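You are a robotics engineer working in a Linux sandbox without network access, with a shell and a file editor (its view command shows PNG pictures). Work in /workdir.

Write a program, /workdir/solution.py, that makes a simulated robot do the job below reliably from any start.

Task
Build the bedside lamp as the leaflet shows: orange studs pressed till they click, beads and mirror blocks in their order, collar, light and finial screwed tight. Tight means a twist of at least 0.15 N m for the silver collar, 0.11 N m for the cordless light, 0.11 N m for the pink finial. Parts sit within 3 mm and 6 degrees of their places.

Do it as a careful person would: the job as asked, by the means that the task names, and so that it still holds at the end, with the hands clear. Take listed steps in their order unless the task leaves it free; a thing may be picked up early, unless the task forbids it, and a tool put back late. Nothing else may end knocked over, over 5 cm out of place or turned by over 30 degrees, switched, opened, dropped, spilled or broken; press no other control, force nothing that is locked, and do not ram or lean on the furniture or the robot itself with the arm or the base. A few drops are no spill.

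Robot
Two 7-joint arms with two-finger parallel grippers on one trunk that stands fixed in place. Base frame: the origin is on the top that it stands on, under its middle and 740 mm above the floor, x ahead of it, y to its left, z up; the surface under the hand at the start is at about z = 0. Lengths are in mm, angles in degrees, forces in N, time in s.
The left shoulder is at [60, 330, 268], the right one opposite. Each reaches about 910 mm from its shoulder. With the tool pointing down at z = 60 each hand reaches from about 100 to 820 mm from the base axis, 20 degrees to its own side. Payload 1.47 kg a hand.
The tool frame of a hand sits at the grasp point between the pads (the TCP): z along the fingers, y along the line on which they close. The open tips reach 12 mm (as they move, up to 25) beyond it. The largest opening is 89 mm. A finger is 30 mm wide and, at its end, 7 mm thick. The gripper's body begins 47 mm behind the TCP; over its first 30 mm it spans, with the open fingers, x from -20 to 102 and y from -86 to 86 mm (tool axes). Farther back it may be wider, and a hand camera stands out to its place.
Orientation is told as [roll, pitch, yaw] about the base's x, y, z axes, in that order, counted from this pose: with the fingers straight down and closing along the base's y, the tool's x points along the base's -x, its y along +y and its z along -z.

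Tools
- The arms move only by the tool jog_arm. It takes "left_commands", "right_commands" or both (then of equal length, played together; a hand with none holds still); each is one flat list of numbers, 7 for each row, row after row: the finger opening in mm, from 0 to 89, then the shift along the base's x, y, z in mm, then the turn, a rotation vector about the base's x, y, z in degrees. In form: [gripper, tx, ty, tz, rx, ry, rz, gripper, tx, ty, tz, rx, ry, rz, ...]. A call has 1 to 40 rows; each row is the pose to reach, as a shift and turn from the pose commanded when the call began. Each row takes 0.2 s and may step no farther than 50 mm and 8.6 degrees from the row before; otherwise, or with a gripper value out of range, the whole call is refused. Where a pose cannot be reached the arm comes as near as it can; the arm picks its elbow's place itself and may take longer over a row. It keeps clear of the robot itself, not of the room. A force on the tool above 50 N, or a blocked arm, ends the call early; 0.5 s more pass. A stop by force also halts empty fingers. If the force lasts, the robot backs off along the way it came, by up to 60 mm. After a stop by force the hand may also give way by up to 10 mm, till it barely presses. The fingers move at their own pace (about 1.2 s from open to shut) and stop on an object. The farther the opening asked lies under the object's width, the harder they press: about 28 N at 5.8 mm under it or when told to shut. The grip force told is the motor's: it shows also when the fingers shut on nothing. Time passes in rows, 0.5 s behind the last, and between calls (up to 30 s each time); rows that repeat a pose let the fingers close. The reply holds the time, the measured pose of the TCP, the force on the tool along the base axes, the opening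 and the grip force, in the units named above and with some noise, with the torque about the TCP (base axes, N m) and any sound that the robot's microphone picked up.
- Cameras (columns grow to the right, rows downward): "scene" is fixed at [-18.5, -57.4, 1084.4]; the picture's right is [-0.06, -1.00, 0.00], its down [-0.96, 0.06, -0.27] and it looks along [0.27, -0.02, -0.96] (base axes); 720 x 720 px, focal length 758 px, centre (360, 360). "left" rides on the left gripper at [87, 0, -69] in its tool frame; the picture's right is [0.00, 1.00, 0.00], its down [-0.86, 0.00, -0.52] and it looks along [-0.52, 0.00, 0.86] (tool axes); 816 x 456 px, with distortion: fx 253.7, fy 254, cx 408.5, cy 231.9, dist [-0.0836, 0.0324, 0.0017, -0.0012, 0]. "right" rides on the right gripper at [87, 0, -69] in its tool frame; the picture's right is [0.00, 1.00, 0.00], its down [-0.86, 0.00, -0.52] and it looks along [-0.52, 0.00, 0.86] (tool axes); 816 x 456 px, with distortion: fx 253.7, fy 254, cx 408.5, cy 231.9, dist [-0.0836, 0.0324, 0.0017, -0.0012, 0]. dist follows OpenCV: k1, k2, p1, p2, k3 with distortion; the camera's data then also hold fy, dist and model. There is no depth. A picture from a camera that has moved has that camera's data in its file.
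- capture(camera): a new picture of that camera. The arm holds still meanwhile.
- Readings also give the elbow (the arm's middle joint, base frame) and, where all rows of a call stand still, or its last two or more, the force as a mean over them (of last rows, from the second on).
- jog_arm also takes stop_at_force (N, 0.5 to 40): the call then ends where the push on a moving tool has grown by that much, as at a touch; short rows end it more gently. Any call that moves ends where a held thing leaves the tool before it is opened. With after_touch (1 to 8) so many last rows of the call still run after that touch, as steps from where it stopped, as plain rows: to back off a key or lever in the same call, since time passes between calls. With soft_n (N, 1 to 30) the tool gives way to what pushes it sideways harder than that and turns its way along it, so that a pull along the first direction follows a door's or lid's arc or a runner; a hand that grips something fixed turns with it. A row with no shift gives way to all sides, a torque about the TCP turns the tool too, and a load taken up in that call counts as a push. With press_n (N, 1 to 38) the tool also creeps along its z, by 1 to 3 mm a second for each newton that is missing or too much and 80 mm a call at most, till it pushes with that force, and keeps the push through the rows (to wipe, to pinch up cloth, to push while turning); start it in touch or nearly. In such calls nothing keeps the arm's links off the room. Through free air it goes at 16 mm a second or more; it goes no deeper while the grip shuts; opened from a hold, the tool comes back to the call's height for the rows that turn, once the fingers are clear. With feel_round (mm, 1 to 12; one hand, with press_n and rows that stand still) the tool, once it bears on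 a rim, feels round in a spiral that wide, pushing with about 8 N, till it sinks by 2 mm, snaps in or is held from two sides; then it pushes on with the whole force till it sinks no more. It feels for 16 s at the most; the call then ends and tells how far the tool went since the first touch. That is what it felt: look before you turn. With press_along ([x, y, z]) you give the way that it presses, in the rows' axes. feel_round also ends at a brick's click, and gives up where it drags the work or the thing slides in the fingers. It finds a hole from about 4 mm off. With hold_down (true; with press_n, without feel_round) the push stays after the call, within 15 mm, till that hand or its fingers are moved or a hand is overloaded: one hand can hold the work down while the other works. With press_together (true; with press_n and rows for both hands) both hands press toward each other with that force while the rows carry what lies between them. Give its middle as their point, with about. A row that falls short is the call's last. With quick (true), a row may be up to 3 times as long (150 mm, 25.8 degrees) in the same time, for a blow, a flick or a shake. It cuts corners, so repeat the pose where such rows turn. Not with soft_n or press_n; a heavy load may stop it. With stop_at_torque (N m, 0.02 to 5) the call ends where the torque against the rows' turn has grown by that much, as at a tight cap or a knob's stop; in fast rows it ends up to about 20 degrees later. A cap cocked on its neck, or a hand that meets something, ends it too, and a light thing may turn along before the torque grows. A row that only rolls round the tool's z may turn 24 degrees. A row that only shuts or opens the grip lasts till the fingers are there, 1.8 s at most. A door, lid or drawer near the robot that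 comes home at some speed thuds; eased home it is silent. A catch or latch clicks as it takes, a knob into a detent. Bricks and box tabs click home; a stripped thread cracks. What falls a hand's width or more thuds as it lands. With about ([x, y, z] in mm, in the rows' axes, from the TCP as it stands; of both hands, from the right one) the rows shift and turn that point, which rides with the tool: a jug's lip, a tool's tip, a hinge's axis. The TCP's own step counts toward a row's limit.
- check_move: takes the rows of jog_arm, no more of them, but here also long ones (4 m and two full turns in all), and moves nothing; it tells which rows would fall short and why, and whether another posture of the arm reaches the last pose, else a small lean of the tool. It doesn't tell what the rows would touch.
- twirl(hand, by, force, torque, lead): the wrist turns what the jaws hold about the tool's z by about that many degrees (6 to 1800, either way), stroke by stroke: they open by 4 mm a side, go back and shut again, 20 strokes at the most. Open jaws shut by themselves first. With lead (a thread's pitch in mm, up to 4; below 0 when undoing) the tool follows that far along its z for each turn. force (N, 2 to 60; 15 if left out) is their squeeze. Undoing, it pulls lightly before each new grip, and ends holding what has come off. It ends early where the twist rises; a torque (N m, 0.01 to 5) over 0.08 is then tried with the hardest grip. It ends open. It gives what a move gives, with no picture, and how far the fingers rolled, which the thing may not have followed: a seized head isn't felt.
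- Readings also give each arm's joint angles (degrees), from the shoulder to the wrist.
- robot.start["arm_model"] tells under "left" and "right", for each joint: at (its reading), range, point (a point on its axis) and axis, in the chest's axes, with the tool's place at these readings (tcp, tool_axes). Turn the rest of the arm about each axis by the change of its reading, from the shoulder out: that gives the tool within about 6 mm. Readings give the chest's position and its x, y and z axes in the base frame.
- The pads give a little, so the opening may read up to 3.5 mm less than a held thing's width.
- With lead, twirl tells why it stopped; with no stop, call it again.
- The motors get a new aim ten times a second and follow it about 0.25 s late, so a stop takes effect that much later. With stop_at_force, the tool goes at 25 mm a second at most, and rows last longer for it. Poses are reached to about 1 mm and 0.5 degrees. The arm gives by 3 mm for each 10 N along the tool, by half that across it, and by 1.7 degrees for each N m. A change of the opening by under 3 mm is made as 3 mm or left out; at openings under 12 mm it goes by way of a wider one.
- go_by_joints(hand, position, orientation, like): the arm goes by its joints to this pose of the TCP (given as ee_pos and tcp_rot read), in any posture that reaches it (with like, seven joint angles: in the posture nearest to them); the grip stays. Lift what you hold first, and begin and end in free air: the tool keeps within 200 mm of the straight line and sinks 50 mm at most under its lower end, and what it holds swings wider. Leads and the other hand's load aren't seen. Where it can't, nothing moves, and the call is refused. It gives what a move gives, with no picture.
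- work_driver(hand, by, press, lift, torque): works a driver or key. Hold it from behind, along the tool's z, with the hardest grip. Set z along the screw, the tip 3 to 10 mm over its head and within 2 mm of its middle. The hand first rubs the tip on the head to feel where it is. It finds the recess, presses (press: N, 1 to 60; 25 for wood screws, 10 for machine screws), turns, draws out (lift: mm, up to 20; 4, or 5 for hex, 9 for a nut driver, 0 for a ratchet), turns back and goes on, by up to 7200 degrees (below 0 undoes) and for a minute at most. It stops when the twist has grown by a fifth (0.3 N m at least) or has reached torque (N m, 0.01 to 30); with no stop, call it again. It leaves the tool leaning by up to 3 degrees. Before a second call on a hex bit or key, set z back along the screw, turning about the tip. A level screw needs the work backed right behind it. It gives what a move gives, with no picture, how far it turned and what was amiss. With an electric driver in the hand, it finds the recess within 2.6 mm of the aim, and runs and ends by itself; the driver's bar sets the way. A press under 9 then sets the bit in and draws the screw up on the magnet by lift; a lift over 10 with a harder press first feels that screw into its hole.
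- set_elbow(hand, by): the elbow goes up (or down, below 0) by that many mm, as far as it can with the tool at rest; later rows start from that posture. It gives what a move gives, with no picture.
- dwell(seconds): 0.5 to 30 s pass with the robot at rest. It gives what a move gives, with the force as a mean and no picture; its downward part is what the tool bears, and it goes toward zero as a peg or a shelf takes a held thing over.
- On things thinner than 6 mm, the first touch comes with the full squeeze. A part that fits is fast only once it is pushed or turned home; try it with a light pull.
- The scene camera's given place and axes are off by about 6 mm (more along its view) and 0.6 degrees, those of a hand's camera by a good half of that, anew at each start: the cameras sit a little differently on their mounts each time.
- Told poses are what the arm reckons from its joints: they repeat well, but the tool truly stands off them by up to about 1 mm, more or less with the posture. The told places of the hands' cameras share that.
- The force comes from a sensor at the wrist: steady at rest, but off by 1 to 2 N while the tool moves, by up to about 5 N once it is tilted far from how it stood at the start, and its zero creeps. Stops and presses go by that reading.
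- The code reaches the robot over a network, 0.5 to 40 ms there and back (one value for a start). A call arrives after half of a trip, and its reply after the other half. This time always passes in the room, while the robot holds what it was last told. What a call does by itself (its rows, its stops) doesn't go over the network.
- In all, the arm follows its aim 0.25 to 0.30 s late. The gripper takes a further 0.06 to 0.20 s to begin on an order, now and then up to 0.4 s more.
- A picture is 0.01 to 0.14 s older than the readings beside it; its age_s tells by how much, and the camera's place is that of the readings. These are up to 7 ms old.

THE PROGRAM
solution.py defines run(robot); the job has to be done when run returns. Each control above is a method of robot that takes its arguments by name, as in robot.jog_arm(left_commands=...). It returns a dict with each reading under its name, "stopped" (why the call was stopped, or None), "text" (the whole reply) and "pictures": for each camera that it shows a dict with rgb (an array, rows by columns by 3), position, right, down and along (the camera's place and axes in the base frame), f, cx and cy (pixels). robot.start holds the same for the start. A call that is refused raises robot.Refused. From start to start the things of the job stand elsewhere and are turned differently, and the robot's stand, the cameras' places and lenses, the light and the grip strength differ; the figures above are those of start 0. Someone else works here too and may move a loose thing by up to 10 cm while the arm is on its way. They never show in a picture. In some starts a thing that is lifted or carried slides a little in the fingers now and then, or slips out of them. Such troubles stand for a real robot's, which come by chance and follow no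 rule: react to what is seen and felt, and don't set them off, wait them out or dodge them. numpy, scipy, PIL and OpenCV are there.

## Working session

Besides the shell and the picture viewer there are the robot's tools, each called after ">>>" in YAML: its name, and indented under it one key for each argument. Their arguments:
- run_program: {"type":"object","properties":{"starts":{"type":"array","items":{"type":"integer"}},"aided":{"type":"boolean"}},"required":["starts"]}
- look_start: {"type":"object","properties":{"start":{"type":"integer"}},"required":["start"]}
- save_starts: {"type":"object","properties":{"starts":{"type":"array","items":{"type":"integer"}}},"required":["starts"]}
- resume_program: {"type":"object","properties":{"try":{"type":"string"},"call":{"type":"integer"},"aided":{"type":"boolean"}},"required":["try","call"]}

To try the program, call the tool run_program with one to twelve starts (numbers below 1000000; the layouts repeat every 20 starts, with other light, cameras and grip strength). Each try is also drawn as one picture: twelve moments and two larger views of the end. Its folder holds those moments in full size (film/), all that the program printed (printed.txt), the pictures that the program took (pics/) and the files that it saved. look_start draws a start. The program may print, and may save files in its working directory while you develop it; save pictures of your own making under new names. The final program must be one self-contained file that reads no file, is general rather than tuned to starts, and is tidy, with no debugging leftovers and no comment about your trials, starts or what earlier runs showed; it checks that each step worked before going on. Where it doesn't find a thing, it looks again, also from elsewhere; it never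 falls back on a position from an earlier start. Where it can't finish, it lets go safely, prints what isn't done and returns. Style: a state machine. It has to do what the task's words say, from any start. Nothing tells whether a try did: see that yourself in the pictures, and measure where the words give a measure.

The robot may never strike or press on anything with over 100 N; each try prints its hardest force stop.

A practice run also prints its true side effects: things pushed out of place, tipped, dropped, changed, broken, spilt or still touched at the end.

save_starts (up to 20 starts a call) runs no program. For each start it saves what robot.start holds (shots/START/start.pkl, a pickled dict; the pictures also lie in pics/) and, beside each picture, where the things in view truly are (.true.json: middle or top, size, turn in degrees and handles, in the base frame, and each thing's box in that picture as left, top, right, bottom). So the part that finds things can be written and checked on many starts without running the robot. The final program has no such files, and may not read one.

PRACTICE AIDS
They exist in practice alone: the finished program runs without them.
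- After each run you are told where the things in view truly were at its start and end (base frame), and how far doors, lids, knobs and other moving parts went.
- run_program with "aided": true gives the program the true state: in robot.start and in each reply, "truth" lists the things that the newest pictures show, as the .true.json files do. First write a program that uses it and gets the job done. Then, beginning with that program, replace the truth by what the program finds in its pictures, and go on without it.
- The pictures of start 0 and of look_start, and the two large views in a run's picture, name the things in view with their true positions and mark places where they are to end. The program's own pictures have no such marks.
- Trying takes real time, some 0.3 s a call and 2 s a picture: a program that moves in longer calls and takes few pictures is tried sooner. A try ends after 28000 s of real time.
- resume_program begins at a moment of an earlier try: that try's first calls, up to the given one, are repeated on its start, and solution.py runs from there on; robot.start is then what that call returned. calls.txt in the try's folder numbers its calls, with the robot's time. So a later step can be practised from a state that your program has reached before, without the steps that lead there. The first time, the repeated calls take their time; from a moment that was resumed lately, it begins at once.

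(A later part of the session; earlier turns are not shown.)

```bash
cd /workdir; cat src/d_vision.py src/e_room.py
```

```text
# ----------------------------------------------------------------------------- pictures

TINTS = {"orange": [0, 1, 0], "blue": [0, -1, 0], "pink": [0, 0, 1], "black": [-1, 0, 0]}


class Mount:
    """How a camera sits on its hand: as told, and the error (shift and turn in its own axes) of that."""

    def __init__(self, picture, position, frame):
        axes = Rotation.from_matrix(np.array([picture[key] for key in ("right", "down", "along")]).T).as_matrix()
        self.place, self.axes = (picture["position"] - position) @ frame, frame.T @ axes
        self.error = np.zeros(6)


def sample(image, pixels):
    """The image's values at these places."""
    if not pixels.size:
        return np.zeros((*pixels.shape[:-1], 3))
    flat = np.clip(pixels.reshape(-1, 2), -9, 9999).astype(np.float32)
    rows = np.pad(flat, ((0, -len(flat) % 512), (0, 0))).reshape(-1, 512, 2)
    values = cv2.remap(image, rows, None, cv2.INTER_LINEAR)
    return values.reshape(rows.shape[0] * 512, -1)[:len(flat)].reshape(*pixels.shape[:-1], -1)


class View:
    """One picture of a hand camera, with its colours balanced on the grey mat."""

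    def __init__(self, picture, mount, fingers, opening):
        self.mount, self.fingers = mount, fingers
        self.focal = np.array([picture["f"], picture.get("fy", picture["f"])])
        self.middle = np.array([picture["cx"], picture["cy"]])
        self.distortion = picture.get("dist", np.zeros(5))
        self.settle()
        self.rgb = np.ascontiguousarray(picture["rgb"], np.uint8)
        self.free = np.zeros(self.rgb.shape[:2], np.uint8)
        self.free[5:-5, 5:-5] = 1
        for points in hand_outlines(opening):
            self.cover(placed(points, fingers.foot, fingers.frame))
        pixels = self.project(lattice(np.arange(200, 460, 8), np.arange(-330, 330, 8), [MAT_TOP]))
        mat = sample(self.rgb, pixels)[sample(self.free, pixels)[:, 0] > 0]
        grey = mat[np.ptp(mat, axis=1) < 0.4 * mat.max(1)]
        self.grey = np.float32(np.median(grey, axis=0) if len(grey) > 30 else np.median(self.rgb)) + 1
        red, green, blue = cv2.split(cv2.GaussianBlur(self.rgb / self.grey, (0, 0), 0.6))
        light = red + green + blue + 0.4
        self.features = cv2.merge([np.log(light + 1.1), 1.3 * (red - blue) / light, (red + blue - 2 * green) / light])

    def settle(self):
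        """Takes over the latest calibration."""
        mount, hand = self.mount, self.fingers
        self.position = hand.foot + hand.frame @ (mount.place + mount.axes @ mount.error[:3])
        self.axes = hand.frame @ mount.axes @ turn(mount.error[3:])

    def project(self, points):
        local = (points - self.position) @ self.axes
        depth = np.maximum(local[..., 2], np.hypot(local[..., 0], local[..., 1]) / 2.2 + 1e-6)
        x, y = local[..., 0] / depth, local[..., 1] / depth
        k1, k2, p1, p2, k3 = self.distortion
        r = x * x + y * y
        gain = 1 + r * (k1 + r * (k2 + r * k3))
        bent = [x * gain + 2 * p1 * x * y + p2 * (r + 2 * x * x), y * gain + 2 * p2 * x * y + p1 * (r + 2 * y * y)]
        return np.stack(bent, -1) * self.focal + self.middle

    def cover(self, points):
        """Leaves out what lies behind these points."""
        hull = cv2.convexHull(self.project(points).astype(np.int32))
        cv2.fillConvexPoly(self.free, hull, 0)
        cv2.polylines(self.free, [hull], True, 0, 5)

    def shows(self, points):
        return sample(self.free, self.project(points))[..., 0] > 0

    def contrast(self, pixels, normals, signs):
        """How strongly the picture changes across these places; with signs, in that way only."""
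        step = sample(self.features, pixels - normals * 0.8) - sample(self.features, pixels + normals * 0.8)
        return np.where(signs.any(-1), np.maximum((step * signs).sum(-1), 0), np.sqrt((step * step).sum(-1)))

    def outline(self, part):
        """The part's edges that show: points, pixels, outward normals, signs and weights in pixels."""
        edges = part.kind.edges
        sight = (self.position - part.foot) @ part.frame - edges[:, 0]
        one, other = (sight * edges[:, 2]).sum(1) > 0, (sight * edges[:, 3]).sum(1) > 0
        shown = (one != other) | (one & (edges[:, 4, 0] != SMOOTH))
        shown[shown] = self.shows(placed(edges[shown, 0], part.foot, part.frame)) | (part.kind is FINGERS)
        edges, rim = edges[shown], (one != other)[shown]
        hole = edges[:, 4, 0] == HOLE
        points, along, outward = np.moveaxis(edges[:, :3] + edges[:, 3:4] * [[0], [0], [1]], 1, 0) @ part.frame.T
        points = points + part.foot
        pixels, ahead, beside = self.project(np.stack([points, points + along, points + outward]))
        normals = unit((ahead - pixels)[:, ::-1] * [1, -1])
        normals[rim & (((beside - pixels) * normals).sum(1) < 0)] *= -1
        signs = np.outer(rim, TINTS.get(part.kind.colour, [0, 0, 0])) + np.outer(hole, [1, 0, 0])
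        return points, pixels, normals, signs, np.linalg.norm(ahead - pixels, axis=1) * (1 + hole)


def firmness(contrast):
    """From 0 for the mat's grain to 1 for a sure edge."""
    return contrast ** 2 / (contrast ** 2 + 0.1 ** 2)


def match_edges(part, view, reach):
    """For each edge point of a part, the best edge of the picture within reach pixels.

    Gives the points, how their pixel moves across the edge for each mm, the miss in pixels,
    the edge's firmness and the length that the point stands for.
    """
    points, pixels, normals, signs, lengths = view.outline(part)
    if not len(points):
        return points, points, lengths, lengths, lengths
    offsets = np.arange(-reach - 0.5, reach + 0.6, 0.5)
    across = view.contrast(pixels[:, None] + normals[:, None] * offsets[:, None], normals[:, None], signs[:, None])
    before, here, after = across[:, :-2], across[:, 1:-1], across[:, 2:]
    peaks = (here >= before) & (here > after)
    merit = peaks * np.sqrt(here) * firmness(here) * np.exp(-0.8 * (offsets[1:-1] / reach) ** 2)
    best = np.arange(len(points)), merit.argmax(1)
    bend = np.minimum(before[best] + after[best] - 2 * here[best], -1e-6)
    miss = offsets[best[1] + 1] + np.clip(0.25 * (before[best] - after[best]) / bend, -0.25, 0.25)
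    slopes = ((view.project(points[:, None] + np.eye(3)) - pixels[:, None]) * normals[:, None]).sum(-1)
    return points, slopes, miss, firmness(here[best]) * peaks[best], lengths


def rate(part, views):
    """Scores a pose by the share of its outline that lies on edges, and by how much edge it explains."""
    found, whole = 0.0, 1e-6
    for view in views:
        _, _, miss, firm, lengths = match_edges(part, view, 2)
        found += lengths @ (firm * np.exp(-miss ** 2 / 1.5))
        whole += lengths.sum()
    part.score, part.evidence = found / whole, found - 0.25 * whole
    return part


def adjust(sightings, reaches, mounts=()):
    """Moves parts, and with mounts also the cameras, till outlines and pictures agree.

    Each sighting is a part, its views, and the rows (shift in mm, turn in degrees) of the ways
    in which it may move, each as long as a likely error.
    """
    starts = np.cumsum([6 * len(mounts)] + [len(ways) for _, _, ways in sightings])
    mount_ways = np.array([5, 5, 5, 0.5, 0.5, 0.5])
    for reach in reaches:
        rows, misses, weights = [], [], []
        for (part, views, ways), start in zip(sightings, starts):
            for view in views:
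                points, slopes, miss, firm, lengths = match_edges(part, view, reach)
                row = np.zeros((len(points), starts[-1]))
                row[:, start:start + len(ways)] = np.c_[slopes, np.radians(np.cross(points - part.centre, slopes))] @ ways.T
                if view.mount in mounts:
                    swing = np.radians(np.cross(points - view.position, slopes))
                    first = 6 * mounts.index(view.mount)
                    row[:, first:first + 6] = -np.c_[slopes @ view.axes, swing @ view.axes] * mount_ways
                rows.append(row), misses.append(miss), weights.append(firm * lengths)
        rows, misses, weights = np.vstack(rows), np.concatenate(misses), np.concatenate(weights)
        step = np.zeros(starts[-1])
        for scale in (reach, reach / 2, reach / 3):
            weighted = rows.T * (weights / (1 + ((misses - rows @ step) / scale) ** 2) ** 2)
            step = np.linalg.solve(weighted @ rows + 3 * np.eye(len(step)), weighted @ misses)
        for i, mount in enumerate(mounts):
            mount.error += step[6 * i:6 * i + 6] * mount_ways
        for (part, views, ways), start in zip(sightings, starts):
            change = step[start:start + len(ways)] @ ways
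            centre, spin = part.centre, turn(change[3:])
            part.foot, part.frame = centre + change[:3] + spin @ (part.foot - centre), spin @ part.frame
            for view in views if mounts else ():
                view.settle()


FIXED = np.zeros((0, 6))
SLIDING = np.diag([3.0, 3, 0, 0, 0, 3])[[0, 1, 5]]
SETTLING = np.diag([3.0, 3, 1, 0, 0, 3])[[0, 1, 2, 5]]
TUMBLING = np.diag([3.0, 3, 3, 6, 6, 6])


def slide(part, views, span):
    """Shifts a part over the table, by up to span, to where its outline meets the most edges."""
    steps = np.linspace(-span, span, 2 * int(np.ceil(span / 2)) + 1)
    shifts = lattice(steps, steps, [0])
    found, whole = np.zeros(len(shifts)), 1e-6
    for view in views:
        points, pixels, normals, signs, lengths = view.outline(part)
        if len(points):
            moves = view.project(points + np.eye(3)[:, None]) - pixels
            found += firmness(view.contrast(pixels + np.tensordot(shifts, moves, 1), normals, signs)) @ lengths
            whole += lengths.sum()
    part.foot, part.evidence = part.foot + shifts[found.argmax()], found.max() - 0.25 * whole
    return part


def ranked(parts):
    return sorted(parts, key=lambda part: -part.evidence)


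def likeness(colours, name):
    """From 0 to 1: how well these colours, balanced on the mat, go with a colour's name."""
    red, green, blue = np.moveaxis(colours + 0.03, -1, 0)
    warmth, redness, light = (red - blue) / (red + blue), (red - green) / (red + green), (red + green + blue) / 3
    plain = (0.2 - np.abs(warmth)) / 0.06
    measure = {"orange": (warmth - 0.45) / 0.2,
               "pink": np.minimum(redness - 0.25, 0.55 - warmth) / 0.1,
               "blue": (-0.15 - warmth) / 0.2,
               "dark": (0.75 - light) / 0.45,
               "pale": np.minimum(plain, (light - 0.6) / 0.2)}[name]
    return np.clip(measure, 0, 1)


def seen_from_above(views, points, measure):
    """Mean over the views of what measure makes of the colours at a grid of points; steep views count more."""
    total, weights = 0.0, 1e-9
    for view in views:
        pixels = view.project(points)
        weight = sample(view.free, pixels)[..., 0] * unit(view.position - points)[..., 2] ** 3
        total, weights = total + weight * measure(sample(view.rgb, pixels) / view.grey, weight > 0), weights + weight
    return total / (weights + 0.05)


def standing_out(colours, shown, on_mat):
    """From 0 to 1: how much each colour of a grid differs from the ground round it."""
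    shades = np.log(colours + 0.2)
    for ground in (on_mat, ~on_mat):
        shades[ground] -= np.median(shades[ground & shown], axis=0) if (ground & shown).any() else 0
    shades[~shown] = 0
    shades -= (cv2.medianBlur(np.clip(shades * 100 + 128, 0, 255).astype(np.uint8), 41) - 128.0) / 100
    return np.clip((np.abs(shades).max(-1) + np.abs(shades[..., 0] - shades[..., 2])) / 0.3 - 0.25, 0, 1)


# ----------------------------------------------------------------------------- the room

LEAST_SCORE = 0.25
DEBUG, RESULTS = [], []  # DEV


def resting(kind, spot, floor, tilt=0.0, angle=0.0):
    """A part on a floor with its middle over a spot, turned or tipped towards some angle."""
    axis = UP * np.cos(np.radians(tilt)) + heading(angle) * np.sin(np.radians(tilt))
    part = Part(kind, np.zeros(3), upright_frame(axis, angle))
    part.foot = (spot - part.centre) * [1, 1, 0] + UP * (floor - part.bottom)
    return part


class Room:
    """What has been seen so far: the mat, the lamp as far as it is built, and the loose parts."""

    def __init__(self):
        self.mat = Solid.box((120, -600, -10), (470, 600, MAT_TOP))
        self.columns = []
        self.base = None
        self.loose = []
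        self.built = []          # in the axes of the base, so that they move with it
        self.unchecked = False   # the step's part may be on the lamp, but that is not confirmed
        self.last_seen = None    # where something went missing

    @property
    def step(self):
        return LEAFLET[len(self.built)]

    @property
    def place(self):
        """The step's part as it is to end."""
        return self.on_base(self.step.part)

    def on_base(self, part):
        return part.moved(self.base.foot, self.base.frame)

    def stack(self):
        """All that is or may be on the base, in its axes."""
        return self.built + ([self.step.part] if self.unchecked else [])

    def floor(self, point):
        """Height of what lies under a point: the table, the mat or the base's plate."""
        below = point * [1, 1, 0]
        height = MAT_TOP * (self.mat.distance(below) < 0)
        if self.base:
            height = height + PLATE_TOP * (self.base.solids()[0].distance(below + UP * (MAT_TOP + 5)) < 0)
        return height

    def top(self):
        """Height that a hand and its load have to pass over."""
        return MAT_TOP + max([POST_TOP] + [part.at(part.kind.height)[2] for part in self.stack()])

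    def furniture(self):
        rail = self.mat.centre[0] + self.mat.half[0]
        lean = turn([0, 36, 0])
        leaflet = Solid(np.array([rail + 14, self.mat.centre[1], 0]) + lean @ [20, 0, 165],
                        np.array([20, 250, 175]), lean)
        return [Solid.box((-400, -900, -100), (900, 900, 0)), self.mat, leaflet,
                Solid.box((rail, -700, 0), (rail + 12, 700, 26)), Solid.box((rail + 215, -900, 0), (1200, 900, 1500))]

    def parts(self):
        return self.loose + ([self.base, *map(self.on_base, self.stack())] if self.base else [])

    def solids(self, without=None):
        return self.furniture() + [solid for part in self.parts() if not part.is_same(without) for solid in part.solids()]

    def measure_mat(self, views):
        """Finds the mat's edges, where its grey meets the wood."""
        def span(xs, ys, axis):
            points = lattice(xs, ys, [MAT_TOP]).reshape(len(xs), -1, 3)
            woody = seen_from_above(views, points, lambda colours, _: colours[..., 0] > 1.3 * colours[..., 2] + 0.02)
            steps, wood = (xs, ys)[axis], np.median(woody, axis=1 - axis) > 0.5
            middle = len(steps) // 2
            if not (wood[:middle].any() and wood[middle:].any()):
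                raise Setback("the mat's edges do not show")
            return steps[:middle][wood[:middle]].max() - 1, steps[middle:][wood[middle:]].min() + 1

        near, far = span(np.arange(60.0, 600), np.arange(-300.0, 300, 10), 0)
        right, left = span(np.arange(near + 20, far - 20, 8), np.arange(-680.0, 680), 1)
        self.mat = Solid.box((near, right, -10), (far, left, MAT_TOP))

    def best_views(self, point, views, most=5):
        """The nearest views in which nothing stands before a point."""
        solids = STAND + self.columns + [solid for part in self.parts()
                                         if np.linalg.norm(part.centre - point) > 15 for solid in part.solids()]
        views = [view for view in views if view.shows(point)
                 and clearance(solids, np.linspace(point, view.position, 50)[2:], enough=1.0) > 0]
        return sorted(views, key=lambda view: np.linalg.norm(view.position - point))[:most]

    def locate(self, kind, spot, views, span=8.0):
        """The poses near a spot in which the part can rest, the one that fits the views best first."""
        if span > 12:
            turns = np.arange(0, kind.period if kind.square else 1, 10)
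            guesses = [slide(resting(kind, spot, self.floor(spot), 0, angle), views[:3], span) for angle in turns]
            spot, span = ranked(guesses)[0].centre, 4.0
        floors = set(self.floor(spot + lattice([-1, 1], [-1, 1], [0]) * (kind.radius + 2)))
        poses = []
        for tilt in (0, *kind.tilts):
            angles = np.arange(0, kind.period or 1, 6) if tilt % 180 == 0 else np.arange(0, 360, 20)
            guesses = [slide(resting(kind, spot, floor, tilt, angle), views, span) for floor in floors for angle in angles]
            for guess in ranked(guesses)[:3]:
                adjust([(guess, views, TUMBLING if tilt % 90 else SETTLING)], (3, 3, 2, 2, 2))
                sunk = min(np.array(list(floors)) - guess.bottom, key=abs)
                rate(guess, views)
                guess.evidence *= 1.0 if tilt == 0 else 0.9 if len(floors) > 1 or tilt > 45 else 0.65
                guess.evidence *= np.exp(-(sunk / 7) ** 2)
                guess.foot = guess.foot + UP * sunk * (tilt % 90 == 0)
                if tilt % 90 == 0 or guess.tilt > 12:
                    poses.append(guess)
        return ranked(poses)

    def locate_fitted(self, views):
        """The step's part as it sits over its place: how high, and how turned."""
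        place = self.place
        guesses = [rate(Part(place.kind, place.at(height), turn(UP * angle) @ place.frame), views)
                   for angle in range(0, place.kind.period or 1, 5) for height in (0, 2, 4.5)]
        part = ranked(guesses)[0]
        adjust([(part, views, SETTLING[2:])], (3, 2, 2, 2))
        return rate(part, views)

    def forget_moved(self, views, around):
        """Drops the loose parts near a point that the views do not show where they were."""
        for part in [part for part in self.loose if apart(part.centre, around) < 160]:
            near = self.best_views(part.centre, views)
            if len(near) > 1 and rate(slide(part, near, 2.0), near).score < 0.6 * LEAST_SCORE:
                audit('forgot', part, near)  # DEV
                self.loose.remove(part)

    def spots(self, kind, views):
        """Free places where something of this kind's size and colour shows, the likeliest first."""
        def measure(colours, shown):
            like = likeness(colours, kind.colour)
            return like * standing_out(colours, shown, floor > 0) if kind.colour == "pale" else like

        low, high = self.mat.centre - self.mat.half, self.mat.centre + self.mat.half
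        xs = np.arange(low[0] - 230, high[0] + 15, 3)
        points = lattice(xs, np.arange(low[1] - 110, high[1] + 110, 3), [0]).reshape(len(xs), -1, 3)
        floor = self.floor(points)
        points[..., 2] = floor + min(kind.blocks[0][2] * 0.7, kind.radius * 1.4)
        evidence, size = np.float32(seen_from_above(views, points, measure)), kind.radius / 3
        evidence = cv2.GaussianBlur(evidence, (0, 0), size * 0.5) - 0.6 * cv2.GaussianBlur(evidence, (0, 0), size * 1.6)
        peaks = (evidence == cv2.dilate(evidence, np.ones((9, 9)))) & (evidence > 0.06)
        peaks[:2] = peaks[:, :2] = peaks[:, -2:] = False
        return [spot for spot in points[peaks][np.argsort(-evidence[peaks])] if self.is_vacant(spot, 0)]

    def is_vacant(self, spot, radius):
        """Whether a thing of this radius can lie at a spot."""
        taken = STAND[:1] + self.columns + [part.solids()[-1 if part is self.base else 0] for part in self.parts()
                                            if part is self.base or part.foot[2] < 60]
        return (spot[0] < self.mat.centre[0] + self.mat.half[0]
                and clearance(taken, np.linspace(spot * [1, 1, 0], spot, 4)) > radius)

    def search(self, kinds, views, around=None):
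        """Adds to the room as many parts of these kinds as show in the views."""
        wanted, found = list(kinds), []
        for kind in dict.fromkeys(kinds):
            spots = [spot for spot in self.spots(kind, views) if around is None or apart(spot, around) < 200]
            for spot in spots[:wanted.count(kind) + (3 if kind.radius > 30 else 12)]:
                near = self.best_views(spot, views)
                if len(near) > 1:
                    found.append(self.locate(kind, spot, near, 0.7 * kind.radius if kind.radius > 30 else 12.0)[0])
        for part in sorted(found, key=lambda part: (part.kind.colour not in TINTS, -part.score)):
            if part.kind in wanted and part.score > LEAST_SCORE and self.is_vacant(part.centre, 0.4 * part.kind.radius):
                wanted.remove(part.kind)
                if part.kind is BASE:
                    self.set_base(part, views)
                else:
                    self.loose.append(part)
            elif DEBUG: DEBUG.append(part)  # DEV

    def set_base(self, base, views):
        """Takes a newly found base, turned by the quarter that fits the studs on it."""
        def evidence(turned):
            return sum(rate(part.moved(turned.foot, turned.frame), views).evidence for part in self.built)

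        self.base = max((Part(BASE, base.foot, turn(UP * angle) @ base.frame, base.score) for angle in (0, 90, 180, 270)),
                        key=evidence)
```

```bash
cd /workdir; cat src/f_arm.py src/g_plans.py src/z_dev.py
```

```text
# ----------------------------------------------------------------------------- moving an arm

@dataclass
class Approach:
    """A straight way in to a pose, from a posture above everything on the table."""
    arm: "Arm"
    position: np.ndarray
    frame: np.ndarray
    way_out: np.ndarray
    opening: float
    entry: np.ndarray
    cost: float


class Arm:
    """One arm with its gripper and camera."""

    def __init__(self, robot, side, room):
        self.robot, self.side, self.room = robot, side, room
        self.sign = 1 if side == "left" else -1
        self.chain = Chain(robot.start["arm_model"][side], np.array(robot.start["chest position"]))
        self.home = self.chain.solve(np.array([[250.0, self.sign * 520, 400]]), hand_frame(180 + self.sign * 20)[None])[0][0]
        self.other = None
        self.load = None
        self.opening = FULL_OPEN
        self.way_out = UP
        self.clicks = 0
        self.read(robot.start)
        self.idle_force = self.force
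        self.mount = Mount(robot.start["pictures"][side], self.position, self.frame)

    def read(self, reply):
        self.position = np.array(reply[self.side + "_ee_pos"], float)
        self.frame = Rotation.from_euler("xyz", reply[self.side + "_tcp_rot"], degrees=True).as_matrix() @ TOOL_DOWN
        self.joints = np.array(reply[self.side + "_joint angles"], float)
        self.force = np.array(reply[self.side + "_contact_force"], float)
        self.width = reply[self.side + "_grip_width"]
        self.stopped = reply["stopped"]
        self.clicks += "snap" in str(reply.get("heard"))
        self.reply = reply  # DEV

    def call(self, control, **arguments):
        try:
            self.read(getattr(self.robot, control)(**arguments))
        except self.robot.Refused as refusal:
            note("    refused", control, refusal, self.joints, arguments.get("like"))  # DEV
            raise Setback(f"{control} was refused") from refusal
        trace(self, control, arguments)  # DEV
        if self.load and self.width < self.load.kind.width - 5:
            name, self.load, self.room.last_seen = self.load.kind.name, None, self.position
            raise Setback(f"the {name} slipped out of the fingers")

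    @property
    def held(self):
        """The load in the base frame."""
        return self.load.moved(self.position, self.frame)

    def look(self):
        reply = self.robot.capture(camera=self.side)
        view = View(reply["pictures"][self.side], self.mount, Part(FINGERS, self.position, self.frame), self.width)
        record(self, view, reply)  # DEV
        return view

    # Straight moves

    def rows(self, position, frame, pace):
        shift, spin = position - self.position, turn_between(self.frame, frame)
        count = int(np.ceil(max(np.linalg.norm(shift) / pace, np.linalg.norm(spin) / 8, 1)))
        shares = np.r_[np.linspace(0, 1, min(count, 39) + 1)[1:], 1][:, None]
        rows = np.c_[np.full(len(shares), self.opening), shares * shift, shares * spin]
        return {self.side + "_commands": rows.ravel().tolist()}

    def jog(self, position, frame=None, pace=40.0, **options):
        self.call("jog_arm", **self.rows(position, self.frame if frame is None else frame, pace), **options)

    def is_at(self, position, frame, within=3.0):
        return (np.linalg.norm(position - self.position) < within
                and np.linalg.norm(turn_between(self.frame, frame)) < within)

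    def move(self, position, frame=None, pace=40.0, **options):
        """Goes straight to a pose and makes sure that it got there."""
        frame = self.frame if frame is None else frame
        self.jog(position, frame, pace, **options)
        if not self.stopped and not self.is_at(position, frame, 2.0):
            self.jog(position, frame, pace, **options)
        if not self.is_at(position, frame):
            raise Setback(f"the {self.side} hand did not get through")

    def can_move(self, position, frame):
        return "every row is in reach" in self.robot.check_move(**self.rows(position, frame, 40.0))["text"]

    def stand(self, rows=1, **options):
        self.call("jog_arm", **{self.side + "_commands": [self.opening, 0, 0, 0, 0, 0, 0] * rows}, **options)

    def set_opening(self, opening):
        self.opening = float(np.clip(opening, 0, FULL_OPEN))
        self.stand()

    def release(self):
        """Opens the fingers and tells where the load was left."""
        part, self.load = self.held, None
        self.set_opening(part.kind.width + SPREAD)
        return part

    def is_held_back(self):
        """Whether the load resists a light pull."""
        start = self.position
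        self.jog(start + UP * 5, pace=1.5, stop_at_force=10)
        self.stand(3)
        pull = self.idle_force[2] - self.force[2]
        note('    pull %.1f rose %.1f' % (pull, self.position[2] - start[2]))  # DEV
        if pull > 3:
            self.jog(self.position - UP * 0.3 * pull, pace=1.5)
        return pull > 3

    # Keeping clear

    def solids(self, q):
        """This arm in a posture, as an obstacle for the other one."""
        balls = self.chain.links(q[None])[0]
        position, frame = self.chain.pose(q)
        return ([Solid.rod(a, b, 75) for a, b in ((self.chain.shoulder, balls[3]), (balls[3], balls[8]))]
                + [Solid.rod(balls[8], position + frame[:, 2] * 25, 110)] + self.chain.column)

    def gaps(self, q, position, frame, opening, solids, other):
        """Room left for the fingers and for the rest of the arm."""
        robot = STAND + other
        own = robot + self.chain.column
        fingers = placed(finger_points(opening), position, frame)
        rest = np.minimum(clearance(solids + own, placed(BODY, position, frame)),
                          clearance(solids + robot, self.chain.links(q), Chain.LINK_RADII))
        return np.minimum(clearance(solids, fingers), clearance(own, fingers) - 5), rest

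    def level(self, frame):
        """Height of the TCP at which the hand and its load pass over everything."""
        points = np.vstack([BODY, finger_points(20.0)] + ([self.load.points()] if self.load else []))
        return self.room.top() + 30 - (points @ np.swapaxes(frame, -1, -2))[..., 2].min(-1)

    def approaches(self, position, frame, opening, cost, solids, way_out=UP):
        """Those of the poses that the arm can come to on a straight way, the cheapest first."""
        q, fine = self.chain.solve(position, frame)
        way_out = np.broadcast_to(way_out, position.shape)
        rise = np.maximum(self.level(frame) - position[:, 2], 0) / way_out[:, 2]
        cost = cost + (np.abs(q[:, 2]) + np.abs(q[:, 4]) / 2 + np.abs(q[:, 6]) / 6) / 60
        left, parked = np.flatnonzero(fine), self.other.solids(self.other.home)
        finger_gap, body_gap, slack = np.full((3, len(q)), 40.0)
        for share in (0, 0.04, 0.1, 0.18, 0.28, 0.4, 0.52, 0.64, 0.76, 0.88, 1):
            if not len(left):
                return []
            at = position[left] + way_out[left] * (rise[left] * share)[:, None]
            q[left], fine = self.chain.follow(q[left], at, frame[left], 3)
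            fingers, rest = self.gaps(q[left], at, frame[left], opening, solids, parked)
            finger_gap[left], body_gap[left] = np.minimum(finger_gap[left], fingers), np.minimum(body_gap[left], rest)
            slack[left] = np.minimum(slack[left], self.chain.slack(q[left]))
            left = left[fine & (fingers > 0.5) & (rest > 4) & (slack[left] > 4)]
        cost = cost + 20 / np.maximum(body_gap, 1) + 20 / np.maximum(slack, 1)
        return [Approach(self, position[i], frame[i], way_out[i], opening, q[i], cost[i])
                for i in left[np.argsort(cost[left])]]

    # Long moves

    def is_clear(self, start, end):
        """Whether the arm and its load pass everything while the joints turn evenly."""
        q = np.linspace(start, end, int(np.abs(end - start).max() / 4) + 2)
        position, frame, _, _ = self.chain.forward(q)
        other = self.other.solids(self.other.joints)
        gaps = [*self.gaps(q, position, frame, self.width, self.room.solids(), other),
                position[:, 2] - self.level(frame) + 28]
        if self.load:
            solids = self.room.furniture() + STAND + self.chain.column + other
            gaps.append(clearance(solids, placed(self.load.points(), position, frame)))
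        gap = np.min(gaps, 0)
        return gap.min() > min(12, gap[0] - 1, gap[-1] - 1)

    def raised(self, q, by):
        position, frame = self.chain.pose(q)
        return self.chain.follow(q[None], position + UP * by, frame, 8)[0][0]

    def rise(self, most=np.inf):
        """Backs out the way it came in, to above everything."""
        goal = min(self.level(self.frame), self.position[2] + most)
        if goal - self.position[2] > 3:
            self.jog(self.position + self.way_out * (goal - self.position[2]) / self.way_out[2])
            if goal - self.position[2] > 15:
                raise Setback(f"the {self.side} hand cannot rise")

    def travel(self, goal):
        """Goes by the joints to a posture, over everything on the table."""
        self.rise()
        middle = self.chain.solve(np.array([[330, self.sign * 230, self.room.top() + 200]]), hand_frame(180)[None])[0][0]
        lifted = [[self.raised(self.joints, by), self.raised(goal, by)] for by in (60, 130)]
        routes = [[], lifted[0][:1], lifted[0][1:], [middle], *lifted, [lifted[1][0], middle, lifted[1][1]]]
        for route in routes:
            stops = [self.joints, *route, goal]
            if all(self.is_clear(a, b) for a, b in zip(stops, stops[1:])):
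                for q in stops[1:]:
                    self.go_by_joints(q)
                return
        raise Setback(f"no free way for the {self.side} arm")

    def go_by_joints(self, q):
        """Turns the joints evenly to a posture, in stages where the hand swings wide."""
        path = self.chain.forward(np.linspace(self.joints, q, 9))[0]
        swing = np.linalg.norm(path - np.linspace(path[0], path[-1], 9), axis=1).max()
        if swing > 130 or path[:, 2].min() < path[[0, -1], 2].min() - 35:
            self.go_by_joints((self.joints + q) / 2)
            return self.go_by_joints(q)
        position, frame = self.chain.pose(q)
        if np.abs(q - self.joints).max() > 2:
            angles = Rotation.from_matrix(frame @ TOOL_DOWN).as_euler("xyz", degrees=True)
            self.call("go_by_joints", hand=self.side, position=position.tolist(), orientation=angles.tolist(),
                      like=q.tolist())
            if not self.is_at(position, frame, 6.0):
                raise Setback(f"the {self.side} arm stopped on its way")
        self.way_out, self.idle_force = UP, self.force

    def park(self):
        if not self.is_at(*self.chain.pose(self.home), 10.0):
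            self.travel(self.home)

    def reaches(self, approach):
        """Goes to the start of an approach, and tells whether the robot confirms the way in from there."""
        self.rise()
        load = self.load
        try:
            self.travel(approach.entry)
        except Setback:
            if self.load is not load:
                raise
            note('   travel failed', sys.exc_info()[1])  # DEV
            return False
        self.way_out = approach.way_out
        return self.can_move(approach.position, approach.frame) or bool(note('   way in refused', np.round(approach.position), np.round(approach.entry)))  # DEV
        return self.can_move(approach.position, approach.frame)


# ----------------------------------------------------------------------------- choosing hand poses

LEANS = np.arange(-40, 86, 5)
LEANED = np.array([hand_frame(0, lean) for lean in LEANS])


def cheapest(arms, position, frame, cost, ways, solids):
    """Approaches to the cheapest poses that can be reached; each way is an opening, a slant and its cost."""
    found, order = [], np.argsort(cost)
    for batch in np.array_split(order, len(order) // 60 + 1):
        if len(batch) and (len(found) < 4 or cost[batch[0]] + 2 < min(approach.cost for approach in found)):
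            for arm, (opening, slant, extra) in product(arms, ways):
                way_out = unit(UP * (1 - slant) - frame[batch, :, 2] * slant)
                found += arm.approaches(position[batch], frame[batch], opening, cost[batch] + extra, solids, way_out)
    return found


def viewpoints(arms, point, distance, earlier, solids, subject):
    """Approaches from which a camera sees a point, from another side than the earlier views."""
    yaws, leans = lattice(np.arange(0, 360, 20), [0, -20, -40, 20], [0]).T[:2]
    frame = np.array([hand_frame(yaw, lean) for yaw, lean in zip(yaws, leans)])
    position = point - frame[:, :, 2] * distance
    lens = position + frame @ LENS
    cost = np.abs(leans + 8) / 12
    for view in earlier:
        cost += 3 * np.maximum(unit(lens - point) @ unit(view.position - point) - 0.65, 0) / 0.35 * 2
    sight = np.linspace(point, lens, 40, axis=1)[:, 3:]
    cost += 10 * (clearance(solids + STAND + arms[0].room.columns, sight) < 8)
    return cheapest(arms, position, frame, cost, [(FULL_OPEN, 1, 0)], solids + (subject.solids() if subject else []))


def rightings(load):
    """For each lean of the hand: what it costs to set its load down so, and the TCP's height over the floor."""
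    kind, upward = load.kind, LEANED[:, 2].T
    under_load = -(load.points() @ upward).min(0)
    under_hand = np.maximum(6 - (BODY @ upward).min(0), 1.5 - (finger_points(kind.width) @ upward).min(0))
    fall = np.maximum(under_hand - under_load, 0)
    tilt = np.degrees(np.arccos(np.clip(load.axis @ upward, -1, 1)))
    cost = np.where(tilt < kind.wobble, 6 * (tilt / kind.wobble) ** 2, 15 + np.abs(tilt - 90) / 3)
    return cost + fall / 3 + (LEANS / 60) ** 4, under_load + fall


def can_fit(load):
    """Whether a part sits straight and deep enough in the fingers to go to its place as it is."""
    kind, grip = load.kind, load.at(load.kind.grip)
    return (angle_between(load.axis, -UP) < 6 and abs(grip[0]) < (3.0 if kind.twist else 7.0)
            and tip_reach(kind.width) - grip[2] > kind.depth / 3)


def grip_yaws(part):
    """Yaws of the hand that suit a part, each with its cost: the fingers should close across its axis."""
    if part.kind.square:
        return [(bearing(side) + turned, 0) for side in part.frame.T[:2] if abs(side[2]) < 0.4 for turned in (90, 270)]
    lying = np.hypot(*part.axis[:2])
    askew = [(turned, abs(np.sin(np.radians(turned))) * lying) for turned in range(0, 360, 15)]
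    return [(bearing(part.axis) + turned, 30 * share * (share > 0.1)) for turned, share in askew if share < 0.6]


def grips(arms, part):
    """Approaches that take a part by its sides: fit for its place if that can be, else fit for righting it."""
    kind, room = part.kind, arms[0].room
    shares = (1, 0.7, 0.45, 0.2) + (1.5,) * int(60 < part.tilt < 120)
    poses = []
    for (yaw, askew), lean in product(grip_yaws(part), LEANS[LEANS <= 70]):
        frame = hand_frame(yaw, lean)
        for shift, share in product((0, -5, 5, -9, 9), shares) if lean % 10 == 0 or part.tilt > 8 and not askew else ():
            position = part.at(kind.grip) - frame @ [shift, 0, tip_reach(kind.width) - kind.depth * share]
            poses.append((position, frame, askew + abs(shift) / 4 + abs(lean) / 20 + 6 * (1 - share)))
    position, frame, cost = (np.array(column) for column in zip(*poses))
    others = room.solids(part)
    free = clearance(others, placed(finger_points(kind.width), position, frame), enough=2.0) > 0.9
    position, frame, cost = position[free], frame[free], cost[free]
    for i, pose in enumerate(zip(position, frame)):
        load = part.seen_from(*pose)
        cost[i] += 0 if can_fit(load) else 8 + rightings(load)[0].min()
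    for miss in lattice([-2, 2], [-2, 2], [0]) if len(cost) else ():
        cost += 1.5 * (clearance(others, placed(finger_points(kind.width + SPREAD), position + miss, frame), enough=2.0) < 0)
    ways = [(kind.width + SPREAD, 0, 0), (kind.width + SPREAD / 2, 0, 3), (kind.width + SPREAD, 0.8, 1)]
    return cheapest(arms, position, frame, cost, ways, room.solids())


def landed(part):
    """How a part comes to rest on the mat when it is let go."""
    return resting(part.kind, part.centre, MAT_TOP, 0 if part.tilt < part.kind.wobble else 90,
                   part.yaw if part.tilt < 10 else bearing(part.axis))


def set_downs(arm):
    """Approaches that put the arm's load on a free spot of the mat, as upright as can be and good to take again."""
    room, load = arm.room, arm.load
    low, high = room.mat.centre - room.mat.half + 35 + load.kind.radius, room.mat.centre + room.mat.half - 50 - load.kind.radius
    spots = lattice(np.arange(high[0], low[0], -30), np.arange(low[1], high[1], 30), [MAT_TOP])
    solids = [solid for part in room.parts() for solid in part.solids()]
    free = clearance(solids, spots[:, None] + UP * 8, enough=200.0) - load.kind.radius
    lamp = room.base.foot if room.base else room.mat.centre
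    awkward = 240 / np.maximum(free, 1) + np.abs(spots[:, 1] - arm.sign * 150) / 200
    for middle, room_wanted in ((arm.chain.shoulder, 310), (arm.other.chain.shoulder, 310), (lamp, 170)):
        awkward += np.maximum(room_wanted - np.linalg.norm((spots - middle)[:, :2], axis=1), 0) / 10
    costs, heights = rightings(load)
    poses = []
    for spot, i, yaw in product(np.argsort(awkward)[:25], np.argsort(costs)[:4], range(0, 360, 30)):
        frame = hand_frame(yaw, LEANS[i])
        position = (spots[spot] - frame @ load.centre) * [1, 1, 0] + UP * (MAT_TOP + heights[i])
        poses.append((position, frame, costs[i] + awkward[spot]))
    position, frame, cost = (np.array(column) for column in zip(*poses))
    found = cheapest([arm], position, frame, cost, [(load.kind.width + SPREAD, 0, 0)], room.solids())
    weighed = []
    for approach in sorted(found, key=lambda approach: approach.cost)[:14]:
        part = landed(load.moved(approach.position, approach.frame))
        again = min([grip.cost for grip in grips([arm, arm.other], part)] + [60])
        approach.cost += again
        weighed.append(approach)
        if len(weighed) > 2 and again < (17 if part.tilt > 45 else 6):
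            break
    return weighed


def fittings(arm):
    """Approaches that bring the arm's load to where it meets its pin or post, square with the base."""
    load, place = arm.load, arm.room.place
    period = np.gcd(load.kind.period, 90) if load.kind.period else 5
    yaws = place.yaw - bearing(TOOL_DOWN @ load.frame[:, 0]) + np.arange(0, 360, period)
    frame = np.array([hand_frame(yaw) for yaw in yaws])
    position = place.at(0 if load.kind is STUD else arm.room.step.lead_in) - frame @ load.foot
    return arm.approaches(position, frame, load.kind.width + SPREAD, 0.0, arm.room.solids())
import sys, pickle, time, traceback  # DEV
np.set_printoptions(precision=1, suppress=True, linewidth=200)  # DEV
TRACE, LOG, T0 = [], [], time.time()  # DEV
def note(*words):  # DEV
    if not TRACE: TRACE.append(open('trace.txt', 'w', buffering=1))  # DEV
    print(*words, file=TRACE[0])  # DEV
def trace(arm, control, arguments):  # DEV
    extra = {k: v for k, v in arguments.items() if not k.endswith('commands') and k not in ('hand', 'position', 'orientation', 'like')}  # DEV
    rpy = Rotation.from_matrix(arm.frame @ TOOL_DOWN).as_euler('xyz', degrees=True)  # DEV
    note('      .', arm.side[0], control[:5], extra or '', np.round(arm.position, 1), np.round(rpy).astype(int), 'F', np.round(arm.force).astype(int), 'w', arm.width, np.round(arm.joints).astype(int) if control[0] == 'g' else '', (arm.stopped or '')[:130].replace('stopped in row', 'row'), arm.reply.get('heard') or '', [l.split(':')[1] for l in arm.reply['text'].splitlines() if 'first touch:' in l] or '')  # DEV
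def record(arm, view, reply):  # DEV
    view.truth, view.number = reply.get('truth') or [], len(LOG)  # DEV
    pic = dict(reply['pictures'][arm.side]); pic['rgb'] = cv2.imencode('.png', pic['rgb'], [cv2.IMWRITE_PNG_COMPRESSION, 3])[1]  # DEV
    pose = lambda p: (p.kind.name, p.foot.copy(), p.frame.copy()) if p else None  # DEV
    entry = dict(tag=sys._getframe(2).f_code.co_name, side=arm.side, pic=pic, position=arm.position, frame=arm.frame, width=arm.width, truth=view.truth, load=pose(arm.load), mount=(arm.mount.place, arm.mount.axes, arm.mount.error.copy()), base=pose(arm.room.base), built=len(arm.room.built), loose=[pose(p) for p in arm.room.loose])  # DEV
    LOG.append(0); pickle.dump(entry, open('views.pks', 'ab'))  # DEV
def truth_of(part, views):  # DEV
    things = [t for v in views for t in v.truth if t['name'].split()[-1] == part.kind.name.split()[-1] and t['name'][:3] == part.kind.name[:3]]  # DEV
    return min(things[::-1], key=lambda t: round(np.linalg.norm(t['centre'] - part.at(part.kind.height / 2)))) if things else None  # DEV
def audit(tag, part, views, *more):  # DEV
    t = truth_of(part, views)  # DEV
    against = ('err', part.at(part.kind.height / 2) - t['centre'], 'true tilt', t['tilt'], 'yaw', t['yaw'], t['foot_top_z']) if t else ()  # DEV
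    note('   ', tag, '#%d' % views[-1].number, part.kind.name, part.foot, 'tilt %d yaw %d score %.2f' % (part.tilt, part.yaw, part.score), *more, *against)  # DEV
def in_hand(arm, view, part):  # DEV
    held = arm.held; t = truth_of(held, [view])  # DEV
    off = (t['centre'] - held.at(held.kind.height / 2)) @ arm.frame if t else None  # DEV
    note('    in hand #%d' % view.number, part.kind.name, 'score %.2f -> %.2f' % (held.score, part.score), 'seen', ((part.foot - held.foot) @ arm.frame)[:2], 'true', off, 'tilt', t and (t['tilt'], round(held.tilt)))  # DEV
def dump():  # DEV
    print('real time', round(time.time() - T0), 'pictures', len(LOG))  # DEV
```

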